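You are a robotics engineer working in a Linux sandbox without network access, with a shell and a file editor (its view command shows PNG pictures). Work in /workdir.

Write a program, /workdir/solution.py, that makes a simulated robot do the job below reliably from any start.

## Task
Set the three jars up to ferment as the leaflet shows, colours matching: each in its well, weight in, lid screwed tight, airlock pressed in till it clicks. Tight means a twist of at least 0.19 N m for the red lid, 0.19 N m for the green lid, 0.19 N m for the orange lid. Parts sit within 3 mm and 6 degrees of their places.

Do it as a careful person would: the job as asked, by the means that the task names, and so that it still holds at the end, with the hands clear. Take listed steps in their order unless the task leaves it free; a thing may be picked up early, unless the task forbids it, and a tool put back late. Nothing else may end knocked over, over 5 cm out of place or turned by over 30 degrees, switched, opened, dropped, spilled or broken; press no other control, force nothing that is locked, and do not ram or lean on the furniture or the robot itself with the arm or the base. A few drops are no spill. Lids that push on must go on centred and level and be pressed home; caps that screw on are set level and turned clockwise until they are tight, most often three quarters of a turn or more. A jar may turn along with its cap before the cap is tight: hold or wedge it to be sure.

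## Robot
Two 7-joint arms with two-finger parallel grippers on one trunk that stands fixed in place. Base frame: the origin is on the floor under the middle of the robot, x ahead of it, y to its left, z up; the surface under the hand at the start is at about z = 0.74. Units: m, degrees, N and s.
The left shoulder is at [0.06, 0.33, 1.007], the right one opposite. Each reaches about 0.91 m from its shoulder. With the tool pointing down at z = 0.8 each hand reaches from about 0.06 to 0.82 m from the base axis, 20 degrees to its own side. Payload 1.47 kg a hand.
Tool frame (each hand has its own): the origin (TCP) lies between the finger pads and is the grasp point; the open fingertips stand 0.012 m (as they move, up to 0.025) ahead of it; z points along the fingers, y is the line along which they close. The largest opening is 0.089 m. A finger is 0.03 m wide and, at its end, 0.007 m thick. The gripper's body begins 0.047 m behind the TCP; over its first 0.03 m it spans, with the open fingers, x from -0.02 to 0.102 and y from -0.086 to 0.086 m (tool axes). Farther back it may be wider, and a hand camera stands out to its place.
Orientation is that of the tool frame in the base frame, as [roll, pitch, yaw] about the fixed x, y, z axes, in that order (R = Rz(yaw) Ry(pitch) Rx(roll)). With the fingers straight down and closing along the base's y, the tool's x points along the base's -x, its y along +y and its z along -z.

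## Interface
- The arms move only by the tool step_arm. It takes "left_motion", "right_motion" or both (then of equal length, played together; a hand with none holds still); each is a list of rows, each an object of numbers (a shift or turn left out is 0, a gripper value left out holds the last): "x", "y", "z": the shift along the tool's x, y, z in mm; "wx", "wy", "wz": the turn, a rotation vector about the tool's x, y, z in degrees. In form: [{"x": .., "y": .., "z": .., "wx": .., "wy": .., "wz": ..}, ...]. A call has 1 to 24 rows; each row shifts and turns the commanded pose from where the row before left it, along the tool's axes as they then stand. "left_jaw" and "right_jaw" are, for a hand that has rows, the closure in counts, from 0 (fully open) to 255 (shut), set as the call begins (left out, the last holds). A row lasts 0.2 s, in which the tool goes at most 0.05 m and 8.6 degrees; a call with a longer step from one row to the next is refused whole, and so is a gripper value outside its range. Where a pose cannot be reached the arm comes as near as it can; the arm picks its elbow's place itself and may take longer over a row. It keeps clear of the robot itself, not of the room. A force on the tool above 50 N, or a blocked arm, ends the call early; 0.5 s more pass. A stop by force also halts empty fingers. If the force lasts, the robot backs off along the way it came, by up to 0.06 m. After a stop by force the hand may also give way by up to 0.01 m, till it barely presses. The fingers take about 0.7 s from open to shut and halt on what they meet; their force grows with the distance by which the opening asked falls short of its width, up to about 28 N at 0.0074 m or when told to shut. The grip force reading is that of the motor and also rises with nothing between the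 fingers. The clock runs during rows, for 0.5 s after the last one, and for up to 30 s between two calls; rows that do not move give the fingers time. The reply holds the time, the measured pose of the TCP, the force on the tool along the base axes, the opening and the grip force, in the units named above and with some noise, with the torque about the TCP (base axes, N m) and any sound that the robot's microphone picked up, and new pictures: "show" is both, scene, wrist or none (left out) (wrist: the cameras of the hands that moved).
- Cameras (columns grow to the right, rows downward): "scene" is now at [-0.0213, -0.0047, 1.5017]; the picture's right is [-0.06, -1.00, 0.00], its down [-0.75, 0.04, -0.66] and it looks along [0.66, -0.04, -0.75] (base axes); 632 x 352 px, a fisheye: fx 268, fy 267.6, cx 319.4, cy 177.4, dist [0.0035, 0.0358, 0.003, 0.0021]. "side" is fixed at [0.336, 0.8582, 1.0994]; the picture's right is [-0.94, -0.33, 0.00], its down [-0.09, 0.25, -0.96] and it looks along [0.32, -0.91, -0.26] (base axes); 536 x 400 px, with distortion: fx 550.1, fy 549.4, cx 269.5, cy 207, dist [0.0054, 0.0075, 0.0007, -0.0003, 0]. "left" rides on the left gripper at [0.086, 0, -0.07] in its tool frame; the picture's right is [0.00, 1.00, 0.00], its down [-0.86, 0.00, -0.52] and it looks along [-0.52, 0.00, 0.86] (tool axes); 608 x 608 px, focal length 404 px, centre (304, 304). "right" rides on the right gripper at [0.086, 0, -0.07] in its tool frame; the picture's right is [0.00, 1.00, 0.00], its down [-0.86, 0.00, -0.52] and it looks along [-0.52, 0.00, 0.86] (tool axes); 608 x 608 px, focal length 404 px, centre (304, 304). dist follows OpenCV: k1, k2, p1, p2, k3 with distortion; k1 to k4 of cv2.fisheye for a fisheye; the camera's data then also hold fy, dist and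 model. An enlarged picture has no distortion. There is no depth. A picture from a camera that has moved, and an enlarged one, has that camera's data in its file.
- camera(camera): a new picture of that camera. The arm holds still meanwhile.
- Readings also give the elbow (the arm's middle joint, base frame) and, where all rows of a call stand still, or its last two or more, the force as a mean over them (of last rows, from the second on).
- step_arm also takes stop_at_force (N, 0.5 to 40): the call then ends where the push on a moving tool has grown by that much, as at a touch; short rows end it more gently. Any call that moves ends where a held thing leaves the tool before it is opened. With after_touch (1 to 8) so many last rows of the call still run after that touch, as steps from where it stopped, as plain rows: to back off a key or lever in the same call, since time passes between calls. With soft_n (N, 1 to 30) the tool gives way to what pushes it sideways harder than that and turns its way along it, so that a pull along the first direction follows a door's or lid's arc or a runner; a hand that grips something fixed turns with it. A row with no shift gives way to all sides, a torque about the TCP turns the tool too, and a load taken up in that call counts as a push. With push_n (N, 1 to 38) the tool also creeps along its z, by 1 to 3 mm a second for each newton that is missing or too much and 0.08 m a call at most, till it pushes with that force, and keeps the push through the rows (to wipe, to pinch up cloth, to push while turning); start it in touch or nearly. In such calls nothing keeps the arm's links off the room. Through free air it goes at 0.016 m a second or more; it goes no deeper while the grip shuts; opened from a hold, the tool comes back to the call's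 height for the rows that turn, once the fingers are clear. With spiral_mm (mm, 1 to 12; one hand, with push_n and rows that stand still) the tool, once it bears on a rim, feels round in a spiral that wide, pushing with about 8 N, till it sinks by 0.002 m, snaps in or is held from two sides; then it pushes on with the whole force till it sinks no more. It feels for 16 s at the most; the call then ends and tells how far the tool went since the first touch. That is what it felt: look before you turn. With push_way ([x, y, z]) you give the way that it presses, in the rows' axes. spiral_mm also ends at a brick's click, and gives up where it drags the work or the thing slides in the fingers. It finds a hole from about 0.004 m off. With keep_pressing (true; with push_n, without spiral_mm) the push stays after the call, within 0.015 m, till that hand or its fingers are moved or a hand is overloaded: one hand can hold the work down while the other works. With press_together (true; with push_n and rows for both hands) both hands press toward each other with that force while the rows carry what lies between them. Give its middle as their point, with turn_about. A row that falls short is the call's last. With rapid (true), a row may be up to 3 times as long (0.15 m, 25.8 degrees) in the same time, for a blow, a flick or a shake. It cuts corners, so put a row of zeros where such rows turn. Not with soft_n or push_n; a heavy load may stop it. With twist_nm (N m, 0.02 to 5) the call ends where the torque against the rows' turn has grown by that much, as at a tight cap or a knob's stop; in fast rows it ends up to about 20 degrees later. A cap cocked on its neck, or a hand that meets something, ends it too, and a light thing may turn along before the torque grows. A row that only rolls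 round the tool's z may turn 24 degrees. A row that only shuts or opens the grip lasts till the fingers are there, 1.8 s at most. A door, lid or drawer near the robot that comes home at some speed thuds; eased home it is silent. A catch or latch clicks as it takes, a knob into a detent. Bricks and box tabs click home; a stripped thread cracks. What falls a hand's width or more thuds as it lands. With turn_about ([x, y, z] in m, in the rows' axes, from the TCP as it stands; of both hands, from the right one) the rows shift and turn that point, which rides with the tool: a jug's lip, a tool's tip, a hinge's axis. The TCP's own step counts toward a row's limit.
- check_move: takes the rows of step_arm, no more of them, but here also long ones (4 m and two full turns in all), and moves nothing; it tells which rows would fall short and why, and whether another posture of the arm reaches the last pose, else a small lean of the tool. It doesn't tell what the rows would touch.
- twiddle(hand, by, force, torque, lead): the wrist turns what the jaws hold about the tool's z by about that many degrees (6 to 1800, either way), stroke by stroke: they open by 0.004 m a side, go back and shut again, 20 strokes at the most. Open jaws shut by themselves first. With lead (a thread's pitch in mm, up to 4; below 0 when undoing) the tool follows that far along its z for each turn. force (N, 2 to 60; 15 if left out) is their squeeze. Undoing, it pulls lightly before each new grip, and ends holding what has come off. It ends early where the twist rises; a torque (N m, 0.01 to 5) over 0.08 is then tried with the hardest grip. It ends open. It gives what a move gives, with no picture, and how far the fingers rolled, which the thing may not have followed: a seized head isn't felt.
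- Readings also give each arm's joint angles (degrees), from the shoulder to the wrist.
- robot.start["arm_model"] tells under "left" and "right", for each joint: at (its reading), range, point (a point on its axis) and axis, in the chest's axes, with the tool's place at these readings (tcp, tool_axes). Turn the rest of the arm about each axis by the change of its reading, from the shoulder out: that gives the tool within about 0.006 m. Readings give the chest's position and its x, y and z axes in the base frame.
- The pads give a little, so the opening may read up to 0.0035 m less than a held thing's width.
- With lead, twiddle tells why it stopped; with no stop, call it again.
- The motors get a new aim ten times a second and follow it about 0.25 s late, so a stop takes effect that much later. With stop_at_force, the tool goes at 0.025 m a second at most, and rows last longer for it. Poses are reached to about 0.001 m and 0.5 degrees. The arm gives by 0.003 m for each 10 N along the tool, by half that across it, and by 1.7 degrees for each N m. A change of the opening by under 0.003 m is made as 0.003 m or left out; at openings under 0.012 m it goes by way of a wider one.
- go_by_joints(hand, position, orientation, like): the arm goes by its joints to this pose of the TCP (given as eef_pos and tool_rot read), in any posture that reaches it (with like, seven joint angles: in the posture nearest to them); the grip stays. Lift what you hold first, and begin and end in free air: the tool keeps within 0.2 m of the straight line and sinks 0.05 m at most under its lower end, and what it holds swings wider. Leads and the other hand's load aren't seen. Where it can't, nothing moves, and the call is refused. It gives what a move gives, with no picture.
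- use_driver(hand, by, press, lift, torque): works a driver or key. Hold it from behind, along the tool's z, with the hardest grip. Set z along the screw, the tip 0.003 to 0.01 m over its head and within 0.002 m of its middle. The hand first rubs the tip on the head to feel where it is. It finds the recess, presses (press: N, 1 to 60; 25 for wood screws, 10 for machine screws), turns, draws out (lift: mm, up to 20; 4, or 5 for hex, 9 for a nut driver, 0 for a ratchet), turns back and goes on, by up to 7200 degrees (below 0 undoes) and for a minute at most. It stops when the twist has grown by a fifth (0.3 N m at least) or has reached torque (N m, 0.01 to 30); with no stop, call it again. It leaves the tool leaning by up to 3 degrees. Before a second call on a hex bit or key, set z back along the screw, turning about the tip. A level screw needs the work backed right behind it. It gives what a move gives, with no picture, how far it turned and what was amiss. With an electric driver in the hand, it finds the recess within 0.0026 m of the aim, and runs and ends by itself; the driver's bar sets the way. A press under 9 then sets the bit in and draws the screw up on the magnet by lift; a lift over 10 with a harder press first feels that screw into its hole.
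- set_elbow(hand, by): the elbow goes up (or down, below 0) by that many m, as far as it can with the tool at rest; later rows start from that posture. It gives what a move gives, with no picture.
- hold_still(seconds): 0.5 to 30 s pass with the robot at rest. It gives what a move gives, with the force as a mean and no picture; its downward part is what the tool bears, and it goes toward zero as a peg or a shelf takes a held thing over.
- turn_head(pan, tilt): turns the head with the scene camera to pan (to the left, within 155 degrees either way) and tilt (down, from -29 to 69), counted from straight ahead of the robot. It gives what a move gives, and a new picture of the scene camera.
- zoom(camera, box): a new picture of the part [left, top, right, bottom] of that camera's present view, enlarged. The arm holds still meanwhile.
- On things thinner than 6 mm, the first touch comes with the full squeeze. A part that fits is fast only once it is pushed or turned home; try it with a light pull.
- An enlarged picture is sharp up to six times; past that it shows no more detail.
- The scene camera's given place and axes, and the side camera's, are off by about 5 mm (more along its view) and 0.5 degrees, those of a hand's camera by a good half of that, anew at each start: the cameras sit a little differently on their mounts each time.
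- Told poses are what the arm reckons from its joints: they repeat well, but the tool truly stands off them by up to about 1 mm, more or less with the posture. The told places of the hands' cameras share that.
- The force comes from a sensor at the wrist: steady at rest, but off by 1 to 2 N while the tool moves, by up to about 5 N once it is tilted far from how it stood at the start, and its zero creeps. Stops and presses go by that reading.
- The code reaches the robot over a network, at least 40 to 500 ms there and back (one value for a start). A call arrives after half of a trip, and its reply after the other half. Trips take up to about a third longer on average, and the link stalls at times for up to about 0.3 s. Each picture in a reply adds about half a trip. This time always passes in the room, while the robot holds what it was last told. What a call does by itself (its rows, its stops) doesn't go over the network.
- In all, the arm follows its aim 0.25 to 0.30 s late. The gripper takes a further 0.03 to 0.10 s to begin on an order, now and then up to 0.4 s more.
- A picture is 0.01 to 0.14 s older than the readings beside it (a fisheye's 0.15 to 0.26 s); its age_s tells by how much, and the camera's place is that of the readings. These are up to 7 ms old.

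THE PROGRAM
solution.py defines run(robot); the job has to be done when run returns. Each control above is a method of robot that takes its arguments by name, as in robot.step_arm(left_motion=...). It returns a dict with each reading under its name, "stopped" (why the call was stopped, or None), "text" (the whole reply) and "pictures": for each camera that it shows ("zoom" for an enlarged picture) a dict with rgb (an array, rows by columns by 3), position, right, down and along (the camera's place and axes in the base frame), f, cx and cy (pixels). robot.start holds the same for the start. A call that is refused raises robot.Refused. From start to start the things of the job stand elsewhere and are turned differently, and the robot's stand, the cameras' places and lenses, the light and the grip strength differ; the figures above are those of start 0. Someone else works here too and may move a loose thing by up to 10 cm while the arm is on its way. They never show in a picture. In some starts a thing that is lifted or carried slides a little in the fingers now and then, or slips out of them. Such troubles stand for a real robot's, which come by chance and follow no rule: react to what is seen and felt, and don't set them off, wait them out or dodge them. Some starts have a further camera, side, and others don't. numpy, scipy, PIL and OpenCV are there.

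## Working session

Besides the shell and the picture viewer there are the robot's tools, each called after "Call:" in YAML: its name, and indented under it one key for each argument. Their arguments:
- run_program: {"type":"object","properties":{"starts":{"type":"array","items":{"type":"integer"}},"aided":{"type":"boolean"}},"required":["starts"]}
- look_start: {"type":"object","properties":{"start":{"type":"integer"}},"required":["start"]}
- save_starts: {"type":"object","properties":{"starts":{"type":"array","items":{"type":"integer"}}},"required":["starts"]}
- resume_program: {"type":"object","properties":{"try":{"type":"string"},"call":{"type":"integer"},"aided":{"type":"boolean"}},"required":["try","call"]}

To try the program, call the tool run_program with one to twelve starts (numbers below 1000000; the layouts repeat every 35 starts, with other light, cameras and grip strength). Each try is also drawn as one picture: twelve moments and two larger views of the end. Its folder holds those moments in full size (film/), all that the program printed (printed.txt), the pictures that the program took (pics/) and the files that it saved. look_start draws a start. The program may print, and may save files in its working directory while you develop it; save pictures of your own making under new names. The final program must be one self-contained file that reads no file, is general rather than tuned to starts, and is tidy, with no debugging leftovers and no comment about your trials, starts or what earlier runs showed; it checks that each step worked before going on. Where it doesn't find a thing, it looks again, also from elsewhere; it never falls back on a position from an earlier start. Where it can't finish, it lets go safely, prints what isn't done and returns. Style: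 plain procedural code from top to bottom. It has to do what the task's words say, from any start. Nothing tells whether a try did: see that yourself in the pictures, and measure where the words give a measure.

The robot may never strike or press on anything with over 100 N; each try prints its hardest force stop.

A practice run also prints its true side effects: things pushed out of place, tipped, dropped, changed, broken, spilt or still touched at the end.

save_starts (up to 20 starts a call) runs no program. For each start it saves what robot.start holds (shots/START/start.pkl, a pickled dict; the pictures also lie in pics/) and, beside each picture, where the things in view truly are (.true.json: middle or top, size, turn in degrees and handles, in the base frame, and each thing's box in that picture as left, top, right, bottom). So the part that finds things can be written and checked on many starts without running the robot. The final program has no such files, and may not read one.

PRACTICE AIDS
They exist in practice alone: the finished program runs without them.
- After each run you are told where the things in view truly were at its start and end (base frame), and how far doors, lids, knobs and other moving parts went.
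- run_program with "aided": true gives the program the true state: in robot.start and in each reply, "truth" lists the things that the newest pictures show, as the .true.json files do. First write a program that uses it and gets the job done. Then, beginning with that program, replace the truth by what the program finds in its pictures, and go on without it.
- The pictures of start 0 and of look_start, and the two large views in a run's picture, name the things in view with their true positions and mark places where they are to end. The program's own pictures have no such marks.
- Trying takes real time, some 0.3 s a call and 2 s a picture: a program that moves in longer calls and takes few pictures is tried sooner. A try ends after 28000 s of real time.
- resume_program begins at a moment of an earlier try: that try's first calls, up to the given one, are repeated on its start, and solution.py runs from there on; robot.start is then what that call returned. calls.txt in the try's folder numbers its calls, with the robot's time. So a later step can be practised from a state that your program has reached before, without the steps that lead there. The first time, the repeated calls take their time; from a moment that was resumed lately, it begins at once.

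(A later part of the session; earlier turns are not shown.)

```bash
cd /workdir/dev; cat p2_vision.py
```

```text
# ---------------------------------------------------------------------------------------- seeing

# A thing is a dict of kind, colour, foot and axis. Its shape is a list of convex turned parts:
# (radius, height above the foot) pairs, and the look of that part, with {} for the thing's colour.
RING = [(0.0429, 0.0)], "{}"
BAND = [(0.032, 0.074), (0.032, 0.081)], "{} jar"
GLASS = [(0.0309, 0.005), (0.0309, 0.087), (0.0266, 0.108)], "grey"
DISC = [(0.0194, 0.0), (0.02055, 0.0012), (0.02055, 0.0088), (0.0194, 0.010)], "glass"
SKIRT = [(0.03025, 0.0), (0.03025, 0.0158)], "{}"
GROMMET = [(0.0104, 0.016), (0.0104, 0.020)], "dark"
CAP = [(0.0165, 0.075), (0.0165, 0.081), (0.0145, 0.083)], "{}"
SHAPE = {
    "well": [RING, ([(0.036, 0.0002)], None)],
    "jar": [([(0.026, 0.004), (0.026, 0.068)], "{} jar"), BAND],
    "mouth": [GLASS, ([(0.024, 0.070)], None)],
    "weight": [DISC, ([(0.007, 0.010), (0.007, 0.022)], "glass")],
    "lid": [SKIRT, GROMMET],
    "airlock": [CAP, ([(0.014, 0.038), (0.014, 0.075)], "white"), ([(0.008, 0.016), (0.008, 0.038)], "white"),
                ([(0.0045, 0.0), (0.0045, 0.016)], "white")],
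}
EDGES = {"well": [RING], "jar": [BAND], "mouth": [GLASS], "weight": [DISC], "lid": [SKIRT, GROMMET], "airlock": [CAP]}
OUTLINE_POINTS = 90
# The tilts at which a thing comes to rest, each with the height of its foot above the table.
RESTS = {
    "well": [(0, BOARD_TOP)],
    "jar": [(0, 0.0), (90, JAR_RADIUS)],
    "weight": [(0, 0.0), (90, 0.021), (139, 0.021), (180, 0.022)],
    "lid": [(0, 0.0), (90, LID_RADIUS), (180, 0.020)],
    "airlock": [(0, AIRLOCK_FOOT), (88, 0.014)],
}


def ramp(values, low, high):
    return np.clip((values - low) / (high - low), 0.0, 1.0)


def develop(taken, camera):
    """Adds to a picture how much each pixel has of each look, judged against the colour of the table."""
    picture = {key: np.array(taken[key], float) for key in ("position", "right", "down", "along", "f", "cx", "cy")}
    smooth = cv2.GaussianBlur(taken["rgb"].astype(np.float32), (0, 0), 0.8)
    if camera not in state["table"]:
        lit = smooth[smooth[..., 1] > 0.6 * np.median(smooth[..., 1])]
        blue = np.log((lit[:, 2] + 6) / (lit[:, 0] + 6))
        state["table"][camera] = np.median(lit[abs(blue - np.percentile(blue, 80)) < 0.12], 0)
    r, g, b = np.moveaxis(np.log((smooth + 6) / (state["table"][camera] + 6)), -1, 0)
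    light, warm, yellow = g, r - g, g - b
    # Where the red channel is overexposed it is taken to be as strong as the rest of the hue suggests.
    warm = warm + np.maximum(0.85 * yellow - warm, 0) * ramp(smooth[..., 0], 245, 252)
    picture["hue"] = smooth / state["table"][camera] @ np.array([[0, 1, 0], [0.3, -1, 1], [0, 0, -1]], np.float32)
    picture["shows"] = {
        "red": ramp(warm - yellow, 0.35, 0.75),
        "green": ramp(yellow - 1.5 * warm, 0.4, 0.8),
        "orange": ramp(np.minimum(warm, yellow + 0.05), 0.53, 0.66),
        "red jar": ramp(warm - yellow, 0.03, 0.18) * ramp(yellow - 0.15 * warm, 0.19, 0.12),
        "green jar": ramp(yellow, 0.17, 0.25) * ramp(yellow - warm, 0.02, 0.1) * ramp(warm, 0.37, 0.27),
        "orange jar": ramp(warm - 0.5 * yellow, 0.16, 0.3) * ramp(yellow - 0.15 * warm, 0.09, 0.16),
        "glass": ramp(yellow - warm, 0.04, 0.10) * ramp(yellow + np.maximum(warm, 0), 0.36, 0.27) * ramp(light, -0.65, -0.4),
        "grey": ramp(light, -0.1, -0.35) * ramp(warm, 0.5, 0.35) * ramp(yellow, 0.45, 0.3),
        "white": ramp(light, 0.0, 0.2) * ramp(warm, 0.03, 0.08) * ramp(warm + yellow, 0.75, 0.55),
        "dark": ramp(np.maximum(r, g), -0.15, -0.6),
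    }
    return picture


def remounted(picture, mount):
    """The picture with its camera shifted and turned, in the camera's own axes."""
    axes = np.stack([picture["right"], picture["down"], picture["along"]], 1)
    right, down, along = (axes @ Rotation.from_rotvec(mount[3:]).as_matrix()).T
    return dict(picture, position=picture["position"] + axes @ mount[:3], right=right, down=down, along=along)


def project(picture, points):
    ray = points - picture["position"]
    flat = np.stack([ray @ picture["right"], ray @ picture["down"]], -1) / np.maximum(ray @ picture["along"], 0.02)[..., None]
    return flat * picture["f"] + [picture["cx"], picture["cy"]]


def in_view(picture, pixels, margin):
    return ((pixels > margin) & (pixels < np.array(picture["hue"].shape[1::-1]) - margin)).all(-1)


def sample(image, pixels):
    return cv2.remap(image, (pixels - 0.5).astype(np.float32), None, cv2.INTER_LINEAR)


def across(axis):
    """Two unit vectors square to the axis and to each other."""
    first = np.cross(axis, [0.6, 0.8, 0.01] if abs(axis[2]) > 0.5 else UP)
    first /= np.linalg.norm(first)
    return np.array([first, np.cross(axis, first)])


def surface(thing, profile, count=72):
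    angles = np.arange(count) * 2 * np.pi / count
    outward = np.stack([np.cos(angles), np.sin(angles)], 1) @ across(thing["axis"])
    return np.concatenate([thing["foot"] + height * thing["axis"] + radius * outward for radius, height in profile])


def middle(thing):
    """The middle of a thing's main part."""
    return thing["foot"] + thing["axis"] * np.mean([height for _, height in SHAPE[thing["kind"]][0][0]])


def upright(thing):
    return thing["axis"][2] > math.cos(math.radians(5))


def rings(thing):
    """The thing's outer shape as (radius, height) pairs."""
    if thing["kind"] == "jar":
        return [(JAR_RADIUS, 0.0), (JAR_RADIUS, 0.044), (JAR_RADIUS, 0.087), (0.027, JAR_HEIGHT)]
    return [ring for profile, _ in SHAPE[thing["kind"]] for ring in profile]


def hull(thing):
    return surface(thing, rings(thing), 16)


def likeness(picture, thing, shifts):
    """How well the picture shows the thing, from 0 to 1, at each of these shifts of its place."""
    centre = project(picture, middle(thing))
    spots = project(picture, middle(thing) + shifts)
    if not in_view(picture, spots, -40).any():
        return np.zeros(len(shifts))
    pieces = []
    for part in SHAPE[thing["kind"]]:
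        points, look = surface(thing, part[0], 24), part[1] and part[1].format(thing["colour"])
        staves = [points[[k, (k + 1) % 24, 24 + k, 24 + (k + 1) % 24]] for k in range(24)] if part is BAND else [points]
        pieces += [(points.mean(0) @ (picture["position"] - middle(thing)), project(picture, stave) - centre, look) for stave in staves]
    looks = list(dict.fromkeys([None] + [look for _, _, look in pieces]))
    size = max(np.abs(corners).max() for _, corners, _ in pieces)
    scale = min(1.0, 40 / size)
    border = int(size * scale / 6) + 2
    half = int(size * scale) + border + 1
    drawing = np.zeros((2 * half + 1, 2 * half + 1), np.uint8)
    for _, corners, look in sorted(pieces, key=lambda piece: piece[0]):
        cv2.fillConvexPoly(drawing, cv2.convexHull(np.round((corners * scale + half) * 16).astype(np.int32)), looks.index(look), shift=4)
    spots = np.clip(spots, -200, 850) * scale
    corner = spots.min(0) - half - 1
    window = np.array([[scale, 0, scale / 2 - corner[0]], [0, scale, scale / 2 - corner[1]]])
    extent = tuple(int(v) for v in spots.max(0) - corner + half + 3)
    answers = []
    for number, look in enumerate(looks):
        inside = (drawing == number).astype(np.float32)
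        if look and inside.sum() > 0.04 * np.count_nonzero(drawing):
            around = cv2.dilate(inside, cv2.getStructuringElement(cv2.MORPH_ELLIPSE, (2 * border + 1,) * 2)) - inside
            seen = cv2.warpAffine(picture["shows"][look], window, extent)
            answers.append(cv2.matchTemplate(seen, inside / inside.sum() - around / around.sum(), cv2.TM_CCORR))
    return sample(np.mean(answers[:1] + answers, 0), (spots - corner - half + 0.5)[:, None])[:, 0]


def grid(half, step, axes=np.eye(3)[:2]):
    line = np.arange(-round(half / step), round(half / step) + 1) * step
    return np.stack(np.meshgrid(*[line] * len(axes)), -1).reshape(-1, len(axes)) @ axes


def search(pictures, poses, shifts):
    """The pose, with one of the shifts, that the pictures show best. It comes with its score."""
    best = None
    for pose in poses:
        scores = np.mean([likeness(picture, pose, shifts) for picture in pictures], 0) * (1.0 if upright(pose) else 0.85)
        if best is None or scores.max() > best["score"]:
            best = dict(pose, foot=pose["foot"] + shifts[scores.argmax()], score=float(scores.max()))
    return best


def posed(thing, place, axis):
    """The thing with the middle of its main part at this place."""
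    thing = dict(thing, axis=axis)
    return dict(thing, foot=thing["foot"] + place - middle(thing))


def seen_at(picture, pixel, z):
    """The point at this height that a pixel shows."""
    ray = picture["along"] + (pixel - [picture["cx"], picture["cy"]]) / picture["f"] @ [picture["right"], picture["down"]]
    return picture["position"] + ray * (z - picture["position"][2]) / ray[2]


def resting_poses(thing, picture, pixel, rests, floor=TABLE, step=20):
    """The thing in each of these rests and in every direction, at this spot of the picture."""
    poses = []
    for tilt, height in rests:
        for heading in range(0, 360, step) if tilt % 180 else [0]:
            axis = UP * math.cos(math.radians(tilt)) + way(heading) * math.sin(math.radians(tilt))
            z = middle(dict(thing, foot=UP * (floor + height), axis=axis))[2]
            poses.append(posed(thing, seen_at(picture, pixel, z), axis))
    return poses


def on_table(point):
    return 0.27 < point[0] < 1.02 and abs(point[1]) < 0.66


def pixels_per_metre(picture):
    return picture["f"] / (picture["position"][2] - TABLE)


def papers(picture):
    """The outlines of the large white patches."""
    outlines = cv2.findContours((picture["shows"]["white"] > 0.5).astype(np.uint8), cv2.RETR_EXTERNAL, cv2.CHAIN_APPROX_NONE)[0]
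    return [outline for outline in outlines if cv2.contourArea(outline) > (0.07 * pixels_per_metre(picture)) ** 2]


def covered(picture, outlines, margin):
    """A mask of the outlines' hulls, widened by so many m on the table."""
    mask = np.zeros(picture["hue"].shape[:2], np.float32)
    for outline in outlines:
        corners = cv2.convexHull(outline.astype(np.int32))
        cv2.fillConvexPoly(mask, corners, 1.0)
        cv2.polylines(mask, [corners], True, 1.0, 1 + int(2 * margin * pixels_per_metre(picture)))
    return mask


def sightings(picture, thing, others):
    """The places where the picture shows something like the thing, other than known things and the leaflet's drawings."""
    known = covered(picture, [project(picture, hull(other)) for other in others], 0.0)
    paper = covered(picture, papers(picture), 0.006)
    reach, found = int(0.02 * pixels_per_metre(picture)), []
    crowd = cv2.GaussianBlur(picture["shows"][SHAPE[thing["kind"]][0][1].format(thing["colour"])] * (1 - known), (0, 0), reach / 2)
    peaks = (crowd > 0.06) & (crowd >= cv2.dilate(crowd, np.ones((2 * reach + 1,) * 2, np.uint8)))
    for pixel, rest in itertools.product(cv2.connectedComponentsWithStats(peaks.astype(np.uint8))[3][1:], RESTS[thing["kind"]]):
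        poses = resting_poses(thing, picture, pixel, [rest])
        if not on_table(poses[0]["foot"]):
            continue
        pose = search([picture], poses, grid(0.048 if thing["kind"] == "well" else 0.03, 0.002))
        if pose["score"] > 0.25:
            pose = search([picture], resting_poses(thing, picture, project(picture, middle(pose)), [rest]), grid(0.012, 0.001))
            spots = project(picture, np.array([[middle(pose), at(pose["foot"], TABLE + 0.01)]]))
            if pose["score"] > 0.35 and sample(known, spots)[0, 0] + sample(paper, spots)[0, 1] < 0.5:
                found.append(pose)
    return found


def find_edges(picture, thing, part, reach):
    """Pairs points of a part's outline with the edges that lie within so many pixels across it."""
    points = surface(thing, part[0])
    corners = cv2.convexHull(project(picture, points).astype(np.float32), returnPoints=False)[:, 0]
    loop = points[np.append(corners, corners[0])]
    run = np.append(0, np.cumsum(np.linalg.norm(np.diff(project(picture, loop), axis=0), axis=1)))
    points = np.stack([np.interp(np.arange(OUTLINE_POINTS) * run[-1] / OUTLINE_POINTS, run, column) for column in loop.T], 1)
    pixels = project(picture, points)
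    normals = (np.roll(pixels, -1, 0) - np.roll(pixels, 1, 0)) @ [[0, -1], [1, 0]]
    normals /= np.linalg.norm(normals, axis=1, keepdims=True)
    steps = np.arange(-reach - 3, reach + 3.1, 0.5)
    lines = pixels[:, None] + steps[:, None] * normals[:, None]
    hues, own = sample(picture["hue"], lines), sample(picture["shows"][part[1].format(thing["colour"])], lines)
    change = np.linalg.norm(hues[:, 7:-3] - hues[:, 3:-7], axis=2)
    ends = own[:, :-10] - own[:, 10:]
    rows = np.arange(OUTLINE_POINTS)
    best = 1 + (change * (0.1 + np.maximum(ends, 0)))[:, 1:-1].argmax(1)
    for _ in range(2):
        best = np.clip(best + np.argmax([change[rows, best + k] for k in (-1, 0, 1)], 0) - 1, 1, change.shape[1] - 2)
    before, peak, after = (change[rows, best + k] for k in (-1, 0, 1))
    fine = 0.5 * (before - after) / np.minimum(before + after - 2 * peak, -1e-6)
    edges = pixels + (steps[best + 5] + 0.5 * np.clip(fine, -1, 1))[:, None] * normals
    clear = in_view(picture, pixels, reach + 4) & (peak > 0.025) & (peak >= np.maximum(before, after)) & (ends[rows, best] > 0.15)
    return points[clear], normals[clear], edges[clear]


def fit(pictures, thing, turns=(), reaches=(10, 5, 2)):
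    """Shifts and turns the thing till its outline lies on the pictures' edges. Support is the share of it that does."""
    turns = 30 * np.reshape(turns, (-1, 3))
    for reach in reaches:
        pairs = [(picture, *find_edges(picture, thing, part, reach)) for picture in pictures for part in EDGES[thing["kind"]]]
        if sum(len(points) for _, points, _, _ in pairs) < 12:
            return dict(thing, support=0.0)
        centre = middle(thing)

        def misses(change):
            return np.concatenate([
                ((project(picture, points + change[:3] + np.cross(change[3:] @ turns, points - centre)) - edges) * normals).sum(1)
                for picture, points, normals, edges in pairs])

        solved = least_squares(misses, np.zeros(3 + len(turns)), loss="cauchy", f_scale=reach / 6, x_scale=0.001)
        thing = posed(thing, centre + solved.x[:3], Rotation.from_rotvec(solved.x[3:] @ turns).apply(thing["axis"]))
    return dict(thing, support=np.count_nonzero(abs(solved.fun) < 0.8) / OUTLINE_POINTS / len(pairs))


def refind(picture, thing, spread, turns=()):
    """The thing as the picture shows it, within so many m of where it is thought to be."""
    return fit([picture], search([picture], [thing], grid(spread, 0.001)), turns)


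def levelled(picture, thing, z):
    """The thing moved along the line of sight till its foot is at this height."""
    place = seen_at(picture, project(picture, middle(thing)), middle(thing)[2] + z - thing["foot"][2])
    return posed(thing, place, thing["axis"])


def afloat(thing):
    """How far the thing's lowest point is from a surface that could bear it."""
    floors = np.array([0.0, BOARD_TOP, {"jar": WELL_FLOOR, "airlock": AIRLOCK_FOOT}.get(thing["kind"], 0.0)])
    return np.abs(hull(thing)[:, 2].min() - TABLE - floors).min()


def study(pictures, thing):
    """Works out from two views how a thing lies that is not plainly upright."""
    pixel, found = project(pictures[0], middle(thing)), []
    for floor in (TABLE, TABLE + BOARD_TOP):
        for rest in RESTS[thing["kind"]]:
            pose = search(pictures, resting_poses(thing, pictures[0], pixel, [rest], floor, 10), grid(0.012, 0.001))
            found.append((pose["score"], pose))
            for turns, doubt in (((), 0.0), (across(pose["axis"]), 0.04)):
                fitted = search(pictures, [fit(pictures, pose, turns, (12, 8, 5, 2))], np.zeros((1, 3)))
                found.append((fitted["score"] + 0.3 * fitted["support"] - doubt - 20 * max(afloat(fitted) - 0.003, 0), fitted))
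    return max(found, key=lambda pair: pair[0])[1]
```

```bash
cd /workdir/dev; cat p3_finding.py
```

```text
# --------------------------------------------------------------------------------------- finding

HEAD_TILES = ([145, 110, 335, 255], [305, 110, 495, 255])
# The support from which a fit is believed: of a thing that is partly hidden, and of one in plain view.
LIKELY, SURE = 0.4, 0.6


def new_thing(kind, colour):
    return {"kind": kind, "colour": colour, "foot": np.zeros(3), "axis": UP, "lost": True, "placed": False,
            "missed": [], "tried": []}


def known(but=None):
    return [thing for thing in state["things"].values() if not thing["lost"] and thing is not but]


def well_of(thing):
    return state["wells"][thing["colour"]]["foot"]


def ceiling():
    """The height at which the TCP of an empty hand passes over everything."""
    return max([state["top"]] + [hull(thing)[:, 2].max() for thing in known(state["held"])]) + 0.042


def parking(hand):
    return np.array([0.42, 0.60 * SIDE[hand], 1.0])


def fly(hand, tcp, heading, lean, **options):
    """Takes an empty hand over everything to a place, drawing it in on the way where its reach requires that."""
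    aim, height = state[hand], ceiling()
    start = np.array([*aim["position"][:2], max(aim["position"][2], height), aim["heading"], aim["lean"]])
    end = np.array([*tcp[:2], max(tcp[2], height), heading, lean])
    via = (start + end) / 2
    if not way_in_reach(hand, start, end):
        for _ in range(5):
            via[:3] -= 0.04 * way(bearing(hand, via))
            if way_in_reach(hand, start, via, end):
                break
        travel(hand, via[:3], via[3], via[4], height, **options)
    travel(hand, tcp, heading, lean, height, **options)


def turned_over(hand):
    """Whether the wrist has come to bend the other way, in which posture the arm reaches less far."""
    joints = reading(hand, "joint angles")
    return joints[5] < -25 or abs(joints[4]) > 135


def park(hand):
    """Takes the hand out of the way, and the arm back into its plain posture."""
    place = parking(hand)
    if np.linalg.norm(place_of(hand) - place) > 0.02:
        fly(hand, place, bearing(hand, place), 0.0, step=0.045)
    if turned_over(hand) or abs(reading(hand, "joint angles")[0]) > 90:
        swing_to(hand, place, bearing(hand, place), 0.0)


def go_over(hand, tcp, heading, lean, **options):
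    """Makes this hand the working one, with the other out of the way, and takes it to a place."""
    park(OTHER[hand])
    state["hand"] = hand
    if turned_over(hand):
        park(hand)
    fly(hand, tcp, heading, lean, **options)


def photograph(hand):
    return remounted(develop(call("camera", camera=hand)["pictures"][hand], hand), state["mount"][hand])


def look_at(hand, place, aside=0.0):
    """A picture of a place and of a good 0.1 m around it."""
    heading = bearing(hand, place)
    tcp = at(SHOULDER[hand], ceiling()) + min(apart(SHOULDER[hand], place), 0.78) * way(heading) + aside * way(heading + 90)
    go_over(hand, tcp, bearing(hand, tcp), max(15.0, least_lean(hand, tcp)), gap=FULL_GAP)
    return photograph(hand)


def overlook(hand, place):
    """A picture from straight above a place."""
    camera, heading = at(place, ceiling() + 0.088), bearing(hand, place)
    lean = max(12.0, least_lean(hand, camera - attitude(heading, 12.0) @ CAMERA))
    go_over(hand, camera - attitude(heading, lean) @ CAMERA, heading, lean)
    return photograph(hand)


def outlooks():
    """Sets of pictures that cover the table, each from other places: from the head, then from the hands."""
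    for pan in (0, 30, -30):
        for hand in SIDE:
            park(hand)
        call("turn_head", pan=pan, tilt=48)
        tiles = [develop(call("zoom", camera="scene", box=box)["pictures"]["zoom"], "scene") for box in HEAD_TILES]
        yield [dict(tile, position=tile["position"] + state["head shift"]) for tile in tiles]
    for hand in SIDE:
        yield [look_at(hand, (x, y * SIDE[hand])) for x, y in ((0.5, 0.45), (0.78, 0.45), (0.78, 0.12), (0.5, 0.12))]


def credit(pose):
    """A sighting's score, less where it was sought in vain before, and for a jar on the board, whose wood is alike."""
    misses = sum(apart(middle(pose), place) < 0.04 for place in pose["missed"])
    on_board = pose["kind"] == "jar" and any(apart(middle(pose), well["foot"]) < 0.08 for well in state["wells"].values())
    return pose["score"] * 0.6 ** misses * (0.7 if on_board else 1.0)


def notice(pictures, thing, within=math.inf, least=0.3):
    """Takes the best sighting, within so many m of where the thing was, for its pose. Tells whether there is one."""
    found = [pose for picture in pictures for pose in sightings(picture, thing, known(thing))
             if credit(pose) > least and apart(middle(pose), middle(thing)) < within]
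    if found:
        thing.update(max(found, key=credit), lost=False)
    return bool(found)


def leaflet_discs(picture):
    """Upright cylinders that hold the leaflet, which leans back from its lower edge."""
    mask = covered(picture, papers(picture), 0.0)
    edge = [seen_at(picture, np.array([column, np.flatnonzero(mask[:, column])[-1]]), TABLE)
            for column in np.flatnonzero(mask.any(0))[::20]]
    return [(x + back, y, 0.02, TABLE + 1.4 * back) for x, y, _ in edge if x > 0.78 for back in (0.03, 0.07, 0.11, 0.15)]


def survey():
    """Finds the wells, then the parts, the plainest kinds first so that they are not taken for others."""
    wells = state["wells"].values()
    for number, pictures in enumerate(outlooks()):
        if number == 0:
            state["fixtures"] = [disc for picture in pictures for disc in leaflet_discs(picture)]
        for thing in [*wells, *state["things"].values()]:
            if thing["lost"]:
                notice(pictures, thing)
        if not any(thing["lost"] for thing in [*wells, *state["things"].values()]):
            break
    if any(well["lost"] for well in wells):
        raise Trouble("the wells are nowhere to be seen")
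    weights = sorted((state["things"]["weight", colour] for colour in COLOURS), key=lambda weight: apart(weight["foot"], SHOULDER["right"]))
    for weight, colour in zip(weights, COLOURS[::-1]):
        state["things"]["weight", colour] = dict(weight, colour=colour)


def calibrate(hand):
    """Works out from several views of the wells' rings where they are and how the hand's camera sits on its mount."""
    wells = [state["wells"][colour] for colour in COLOURS]
    centre = at(wells[1]["foot"], 0.97) + [-0.075, 0.03 * SIDE[hand], 0.0]
    seen = []
    for aside, turn, lean in ((0.12, 0, 15), (0, -120, 0), (0, 0, 0), (0, 120, 0)):
        go_over(hand, centre + [0.0, aside * SIDE[hand], 0.0], bearing(hand, centre) + turn, lean, turn=8.4)
        picture = photograph(hand)
        found = [refind(picture, well, 0.035) for well in wells]
        seen += [(picture, k, project(picture, ring["foot"])) for k, ring in enumerate(found) if ring["support"] > SURE]
    if len(seen) < 6:
        raise Trouble("the wells are not seen well enough")

    def centres(guess):
        return [at(guess[6:], TABLE + BOARD_TOP) + k * WELL_PITCH * way(guess[8]) for k in (-1, 0, 1)]

    def misses(guess):
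        return np.concatenate([project(remounted(picture, guess[:6]), centres(guess)[k]) - pixel for picture, k, pixel in seen])

    x, y, _ = wells[2]["foot"] - wells[0]["foot"]
    first = [0, 0, 0, 0, 0, 0, *wells[1]["foot"][:2], math.degrees(math.atan2(y, x))]
    solved = least_squares(misses, first, x_scale=[0.001] * 3 + [0.005] * 3 + [0.001, 0.001, 1], loss="soft_l1", f_scale=0.5).x
    state["mount"][hand] = solved[:6]
    shift = centres(solved)[1] - wells[1]["foot"]
    state["head shift"] = state["head shift"] + shift
    state["fixtures"] = [(x + shift[0], y + shift[1], radius, top) for x, y, radius, top in state["fixtures"]]
    for thing in known():
        thing["foot"] = thing["foot"] + shift
    for well, place in zip(wells, centres(solved)):
        well["foot"] = place


def keep_track(picture, but):
    """Brings the places of the other loose things in the picture up to date."""
    for thing in known(but):
        if not thing["placed"] and in_view(picture, project(picture, middle(thing)), 40):
            pose = search([picture], [thing], grid(0.02, 0.001))
            if pose["score"] > 0.45:
                thing.update(pose)
            else:
                notice([picture], thing, 0.13, 0.5)


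def locate(hand, thing):
    """Looks at the thing from near by, from two more sides unless it plainly stands upright. Tells whether it is there."""
    picture = look_at(hand, middle(thing))
    if notice([picture], thing, 0.16):
        keep_track(picture, thing)
        pose = fit([picture], thing)
        plain = pose["support"] > (LIKELY if thing["kind"] == "jar" else SURE)
        if plain and upright(thing) and abs(pose["foot"][2] - thing["foot"][2]) < 0.008:
            thing.update(levelled(picture, pose, thing["foot"][2]))
            return True
        pose = study([look_at(hand, middle(thing), aside) for aside in (0.05, -0.05)], thing)
        if max(pose["score"], pose["support"]) > 0.35:
            thing.update(pose)
            return True
    thing["missed"].append(middle(thing))
    thing["lost"] = True
    return False


def find(thing):
    """Looks for the thing where it was last, and then all over the table."""
    if not thing["lost"] and locate(taker(thing), thing):
        return
    for pictures in outlooks():
        for _ in range(2):
            if notice(pictures, thing) and locate(taker(thing), thing):
                return
    thing["missed"] = []
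    raise Trouble("it is nowhere to be seen")
```

```bash
cd /workdir/dev; cat p4_handling.py
```

```text
# -------------------------------------------------------------------------------------- handling

# How a part is taken, standing and fallen: the point of the tool that goes onto its axis, that
# point's height above its foot, its width there, and the opening on the way in.
STANDING = {
    "jar": (TCP, 0.078, 0.0625, FULL_GAP),
    "weight": (fingertip(KNOB_WIDTH), 0.0165, KNOB_WIDTH, 0.036),
    "lid": (fingertip(0.060) - [0.006, 0.0, 0.0], 0.0, 0.060, 0.080),
    "airlock": (TCP, 0.073, 0.0325, 0.055),
}
FALLEN = {
    "jar": (TCP, 0.060, 0.0625, FULL_GAP),
    "weight": (TCP, 0.010, 0.041, 0.062),
    "lid": (TCP, 0.012, 0.060, 0.080),
    "airlock": (TCP, 0.055, 0.028, 0.050),
}
BY_ITS_ENDS = (TCP + [0.0, 0.0, 0.003], AIRLOCK_HEIGHT / 2, AIRLOCK_HEIGHT, FULL_GAP)
# How the hand stands when it places a part: the TCP's height above the jar, the heading off the
# bearing, the least lean, and how much more lean than is needed will still do.
PLACING = {"jar": (0.90, 0, 15, 30), "weight": (0.912, 0, 0, 3), "lid": (0.90, 45, 0, 15), "airlock": (0.965, 0, 20, 72)}
# Steps ahead and to the side by which a part feels for its seat.
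FEELERS = ((0, 0), (1, 0), (-1, 0), (0, 1), (0, -1), (2, 0), (-2, 0), (1, 1), (-1, -1), (1, -1), (-1, 1))


def worker(thing):
    """The hand that places this part."""
    if thing["kind"] == "weight":
        return min(SIDE, key=lambda hand: apart(SHOULDER[hand], well_of(thing)))
    return "left" if thing["kind"] == "jar" else "right"


def needed_lean(thing):
    z, off_heading, least, _ = PLACING[thing["kind"]]
    return max(least, least_lean(worker(thing), at(well_of(thing), z), off_heading, 0.638))


def obstacles(but):
    """Upright cylinders that hold everything but this thing, as rows of x, y, radius and top."""
    first, centre, last = (state["wells"][colour]["foot"] for colour in COLOURS)
    along = (last - first) / np.linalg.norm(last - first)
    board = [centre + s * along + t * np.cross(along, UP) for s in np.linspace(-0.14, 0.14, 8) for t in (-0.025, 0.025)]
    discs = state["fixtures"] + [(x, y, 0.04, z) for x, y, z in board]
    for thing in known(but):
        for radius, height in rings(thing):
            x, y, z = thing["foot"] + height * thing["axis"]
            discs.append((x, y, radius, z + radius * math.hypot(*thing["axis"][:2])))
    return np.array(discs)


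def fingers(gap):
    """Points on the fingers, in the tool frame."""
    levels = ((fingertip(gap)[2], 0.007), (0.0, 0.015), (-0.025, 0.03))
    return np.array([(x, side * (gap / 2 + out), z) for z, thickness in levels for x in (-0.015, 0.015)
                     for side in (-1, 1) for out in (0.0, thickness)])


def whole_hand(gap):
    """Points on the fingers, the gripper's body, its camera and the wrist, in the tool frame."""
    body = itertools.product((-0.02, 0.02), np.linspace(-0.086, 0.086, 9), (-0.047, -0.077))
    camera = itertools.product(np.linspace(0.04, 0.102, 4), (-0.025, 0.0, 0.025), (-0.047, -0.09))
    wrist = itertools.product((-0.05, 0.0), (-0.05, 0.0, 0.05), np.linspace(-0.11, -0.29, 7))
    return np.concatenate([fingers(gap), [*body, *camera, *wrist]])


def clearance(points, discs):
    beside = np.linalg.norm(points[:, None, :2] - discs[:, :2], axis=2) - discs[:, 2]
    return np.maximum(beside, points[:, None, 2] - discs[:, 3]).min()


def best_grip(thing):
    """The grip with room around it that is fit to place the part, or else to put it down better; None if there is none."""
    kind, standing = thing["kind"], thing["axis"][2] > 0.7
    holds = [STANDING[kind]] if standing else [FALLEN[kind], BY_ITS_ENDS] if kind == "airlock" else [FALLEN[kind]]
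    lowest, need, hover = hull(thing)[:, 2].min(), needed_lean(thing), ceiling()
    discs = obstacles(thing)
    discs = discs[discs[:, 3] > lowest + 0.003]
    toward = math.degrees(math.atan2(thing["axis"][1], thing["axis"][0]))
    leans = need + np.arange(0, 36, 5) if standing else np.arange(-20, 61, 10)
    grips = []
    for hold, hand, turn, lean in itertools.product(holds, SIDE, range(0, 360, 15), leans):
        point, height, width, opening = hold
        off_heading = wrap(toward + turn - bearing(hand, middle(thing)))
        heading = bearing(hand, middle(thing)) + off_heading
        axes = attitude(heading, lean)
        tcp = thing["foot"] + height * thing["axis"] - axes @ point
        tcp[2] = max(tcp[2], lowest + 0.003 - (fingers(width) @ axes[2]).min())
        askew = abs(math.degrees(math.asin(abs(thing["axis"] @ axes[:, 1]))) - 90 * (hold is BY_ITS_ENDS))
        if abs(off_heading) > 155 or askew > 16 or not in_reach(hand, at(tcp, hover), heading, lean, 0.638):
            continue
        spare = righting_lean(thing["axis"] @ axes) - need
        direct = hand == worker(thing) and -4 < spare <= PLACING[kind][3] and (standing or hold is FALLEN["airlock"])
        room = clearance(tcp + whole_hand(opening) @ axes.T, discs)
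        cost = 100 * (not direct) + abs(off_heading) / 10 + 3 * askew + 5000 * max(0.0, 0.02 - room) + 15000 * max(0.0, -room)
        cost += 100 if hold is BY_ITS_ENDS else abs(spare) / 3 + 60 * (spare + need < -20)
        cost += 30 * sum(other == hand and abs(wrap(before - heading)) < 20 for other, before in thing["tried"])
        grips.append({"hand": hand, "tcp": tcp, "heading": heading, "lean": float(lean), "height": height, "width": width,
                      "opening": opening, "direct": direct, "cost": cost})
    return min(grips, key=lambda grip: grip["cost"], default=None)


def taker(thing):
    grip = best_grip(thing)
    return grip["hand"] if grip else min(SIDE, key=lambda hand: apart(SHOULDER[hand], thing["foot"]))


def in_hand(hand, pose, share):
    """A gripped thing's foot and axis in the tool frame. The fingers centre and align it: only a share of its side offset counts."""
    position, axes = measured(hand)
    height, (x, y, z) = pose["grip"]["height"], pose["axis"] @ axes
    axis = np.array([x, round(y), z]) / math.hypot(x, round(y), z)
    return (pose["foot"] + height * pose["axis"] - position) @ axes * [1, share, 1] - height * axis, axis


def pick(thing, grip):
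    """Closes the hand on the thing, after a last look from just above it."""
    hand, above = grip["hand"], min(ceiling(), hull(thing)[:, 2].max() + 0.04)
    thing["tried"].append((hand, grip["heading"]))
    go_over(hand, at(grip["tcp"], ceiling()), grip["heading"], grip["lean"], gap=grip["opening"])
    if lower(hand, above, TCP, 6, step=0.01) > above + 0.003:
        raise Trouble("something is in the hand's way")
    picture = photograph(hand)
    pose = search([picture], [thing], grid(0.03, 0.001))
    if pose["score"] < 0.3 or apart(pose["foot"], thing["foot"]) > 0.006:
        raise Trouble("it is no longer there")
    pose = fit([picture], pose)
    sound = pose["support"] > LIKELY and abs(pose["foot"][2] - thing["foot"][2]) < 0.008
    pose = levelled(picture, pose, thing["foot"][2]) if sound else thing
    tcp = grip["tcp"] + pose["foot"] - thing["foot"]
    thing["foot"] = pose["foot"]
    move(hand, at(tcp, above))
    if lower(hand, tcp[2], TCP, 6) > tcp[2] + 0.003:
        raise Trouble("the fingers met something")
    if abs(set_gap(hand, 0.0) - grip["width"]) > 0.005:
        thing["missed"].append(middle(thing))
        raise Trouble("the fingers did not close on it")
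    thing.update(grip=grip, tried=[], merit=LIKELY)
    thing["held"] = in_hand(hand, thing, 0.0)
    state["held"] = thing


def as_held(hand, thing):
    """The held thing in the base frame."""
    position, axes = measured(hand)
    return dict(thing, foot=position + axes @ thing["held"][0], axis=axes @ thing["held"][1])


def still_held(hand, thing):
    return reading(hand, "finger_gap") > thing["grip"]["width"] - 0.007


def inspect(hand, thing):
    """Looks whether the held thing has slid. Gives its foot in the tool frame and the lean that makes it upright."""
    picture = photograph(hand)
    if not still_held(hand, thing):
        raise Trouble("it slipped out of the fingers")
    axes, expected, found = measured(hand)[1], as_held(hand, thing), []
    slides = [0 * UP] + [length * direction for length in np.arange(0.003, 0.031, 0.003) for direction in (-UP, axes[:, 2])]
    for slide, turns in itertools.product(slides, ([], [axes[:, 1]])):
        pose = fit([picture], dict(expected, foot=expected["foot"] + slide), turns, (8, 4, 2))
        shift = middle(pose) - middle(expected)
        slid = np.linalg.norm(shift) > 0.002
        if np.linalg.norm(shift - slide) < 0.004:
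            doubt = 0.15 if thing["kind"] == "airlock" else 0.06 * (not slid)
            found.append((pose["support"] - 0.04 * slid - doubt * len(turns), slid, pose))
    merit, slid, pose = max(found, key=lambda entry: entry[0], default=(0.0, False, None))
    if merit > (LIKELY if slid else thing["merit"] - 0.05):
        thing.update(held=in_hand(hand, pose, 0.5), merit=merit)
    return thing["held"][0], righting_lean(thing["held"][1])


def load_points(thing):
    """Points on the hand and on the thing that it holds, in the tool's axes and counted from the thing's foot."""
    foot, axis = thing["held"]
    return np.concatenate([whole_hand(thing["grip"]["width"]) - foot, hull(dict(thing, foot=np.zeros(3), axis=axis))])


def carry(hand, thing, goal, heading, lean):
    """Takes the held thing's foot over the goal, low over the table and round what stands on it."""
    foot, aim = thing["held"][0], state[hand]
    start, discs = place_of(hand, foot), obstacles(thing)
    attitudes = np.linspace((aim["heading"], aim["lean"]), (heading, lean), 4)
    offsets = np.concatenate([load_points(thing) @ attitude(*angles).T for angles in attitudes])
    low = TABLE + 0.05 - offsets[:, 2].min()
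    needed = discs[:, 3] + 0.01 + 0.1 * rings(thing)[-1][1] * (thing["kind"] == "jar") - offsets[:, None, 2]
    point, disc = np.nonzero(needed > low)
    spots, radii, needed = discs[disc, :2] - offsets[point, :2], discs[disc, 2] + 0.015, needed[point, disc]

    def safe_height(here, there):
        line = (there - here)[:2]
        share = np.clip((spots - here[:2]) @ line / (line @ line + 1e-9), 0.0, 1.0)
        return needed[np.linalg.norm(spots - here[:2] - share[:, None] * line, axis=1) < radii].max(initial=low)

    routes = []
    for via in [goal, *(np.array([x, y, 0.0]) for x in np.arange(0.46, 0.81, 0.035) for y in np.arange(-0.49, 0.5, 0.035))]:
        first = safe_height(start, via)
        second = max(first, safe_height(via, goal))
        cost = apart(start, via) * (1 + 25 * (first - low)) + apart(via, goal) * (1.05 + 25 * (second - low))
        routes.append((cost, via, first, second))
    for limit, (_, via, first, second) in itertools.product((0.640, 0.646), sorted(routes, key=lambda route: route[0])):
        stops = [[*at(place, z) - attitude(heading, lean) @ foot, heading, lean] for place, z in ((via, first), (via, second), (goal, second))]
        if way_in_reach(hand, [*at(start, first) - aim["axes"] @ foot, aim["heading"], aim["lean"]], *stops, limit=limit):
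            break
    else:
        raise Trouble("there is no way to carry it")
    lift(hand, max(first, start[2]), foot, step=0.01)
    foot, _ = inspect(hand, thing)
    travel(hand, at(via, first), heading, lean, first, foot, step=0.014, turn=4.0)
    if via is not goal:
        travel(hand, at(goal, second), heading, lean, second, foot, step=0.014)


def release(hand, gap, gently_to=0.0):
    """Opens the fingers and takes the hand up and clear, slowly as far as the given height."""
    thing, state["held"] = state["held"], None
    if thing:
        thing.update(as_held(hand, thing))
    set_gap(hand, gap)
    if place_of(hand)[2] < gently_to:
        lift(hand, gently_to, step=0.003)
    lift(hand, max(ceiling(), place_of(hand)[2]), step=0.02)


def put_down(hand, thing):
    """Puts the held thing on a free spot that its worker reaches, as nearly upright as the hand can turn it."""
    foot, righting = thing["held"][0], righting_lean(thing["held"][1])
    lean = min(righting, 75.0) if righting > -20 and thing["kind"] != "airlock" else thing["grip"]["lean"]
    if thing["kind"] == "lid" and 60 < righting - lean < 90:
        # It would topple back from that slant, so it is stood on its edge, to be taken anew.
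        lean = righting - 90.5
    off_heading = 0.0 if abs(righting) < 45 else -45.0 * SIDE[hand]
    discs, points, here, spots = obstacles(thing), load_points(thing), place_of(hand, foot), []
    for x, y in itertools.product(np.arange(0.46, 0.63, 0.02), np.arange(-0.4, 0.41, 0.02)):
        heading = bearing(hand, (x, y)) + off_heading
        offsets = points @ attitude(heading, lean).T
        spot, hover = np.array([x, y, TABLE - offsets[:, 2].min()]), np.array([x, y, ceiling()])
        if in_reach(hand, hover, heading, lean, 0.62) and in_reach(worker(thing), hover, bearing(worker(thing), spot), 0.0, 0.62):
            spots.append((min(clearance(spot + offsets, discs[discs[:, 3] > TABLE]), 0.05) - 0.03 * apart(spot, here), spot, heading))
    if not spots:
        raise Trouble("there is no free spot for it")
    _, spot, heading = max(spots, key=lambda entry: entry[0])
    carry(hand, thing, spot, heading, lean)
    lower(hand, spot[2] - 0.004, thing["held"][0], 3)
    release(hand, thing["grip"]["opening"])


def fetch(thing, there=False):
    """Gets the thing into its worker's hand, by way of the table where it needs a new grip. There: it was just seen."""
    for _ in range(4):
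        if not there:
            find(thing)
        grip, there = best_grip(thing), False
        if not grip:
            raise Trouble("it is out of reach")
        pick(thing, grip)
        if grip["direct"]:
            return grip["hand"]
        put_down(grip["hand"], thing)
    raise Trouble("there is no good grip on it")


def seat(hand, thing, place, above, home, spacing, push=0.0):
    """Lowers the held thing into its place, with a push of so many N, and feels round where it stops short of home."""
    heading, least = bearing(hand, place) + PLACING[thing["kind"]][1], needed_lean(thing)
    carry(hand, thing, place, heading, max(righting_lean(thing["held"][1]), least))
    for number, (ahead, aside) in enumerate(FEELERS):
        if number in (0, 1, 5):
            foot, lean = inspect(hand, thing)
        spot = place + spacing * (ahead * way(heading) + aside * way(heading + 90))
        move(hand, at(spot, max(above, place_of(hand, foot)[2])), lean=max(lean, least - 3), point=foot)
        zero = load(hand)
        depth = lower(hand, home[0], foot, 3, step=0.003) - home[0]
        if push and depth > 0.001:
            press(hand, zero, push, depth + 0.003)
        if place_of(hand, foot)[2] < home[1]:
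            return foot
        lift(hand, max(above, place_of(hand, foot)[2] + 0.005), foot, step=0.01)
    raise Trouble("it does not go into its place")


def recover():
    """Puts down what the working hand still holds, and takes the hand clear."""
    hand, thing = state["hand"], state["held"]
    if thing and set_gap(hand, 0.0) and still_held(hand, thing):
        try:
            put_down(hand, thing)
        except Trouble as trouble:
            print(f"It could not be put on a free spot: {trouble}.")
    thing = state["held"]
    if thing and still_held(hand, thing):
        lower(hand, TABLE, thing["held"][0], 3)
    elif thing:
        thing.update(foot=at(place_of(hand), TABLE), axis=UP)
        state["held"] = None
    squeezing = reading(hand, "grip_force") > 5
    release(hand, min(FULL_GAP, float(reading(hand, "finger_gap")) + 0.005 * squeezing))
```

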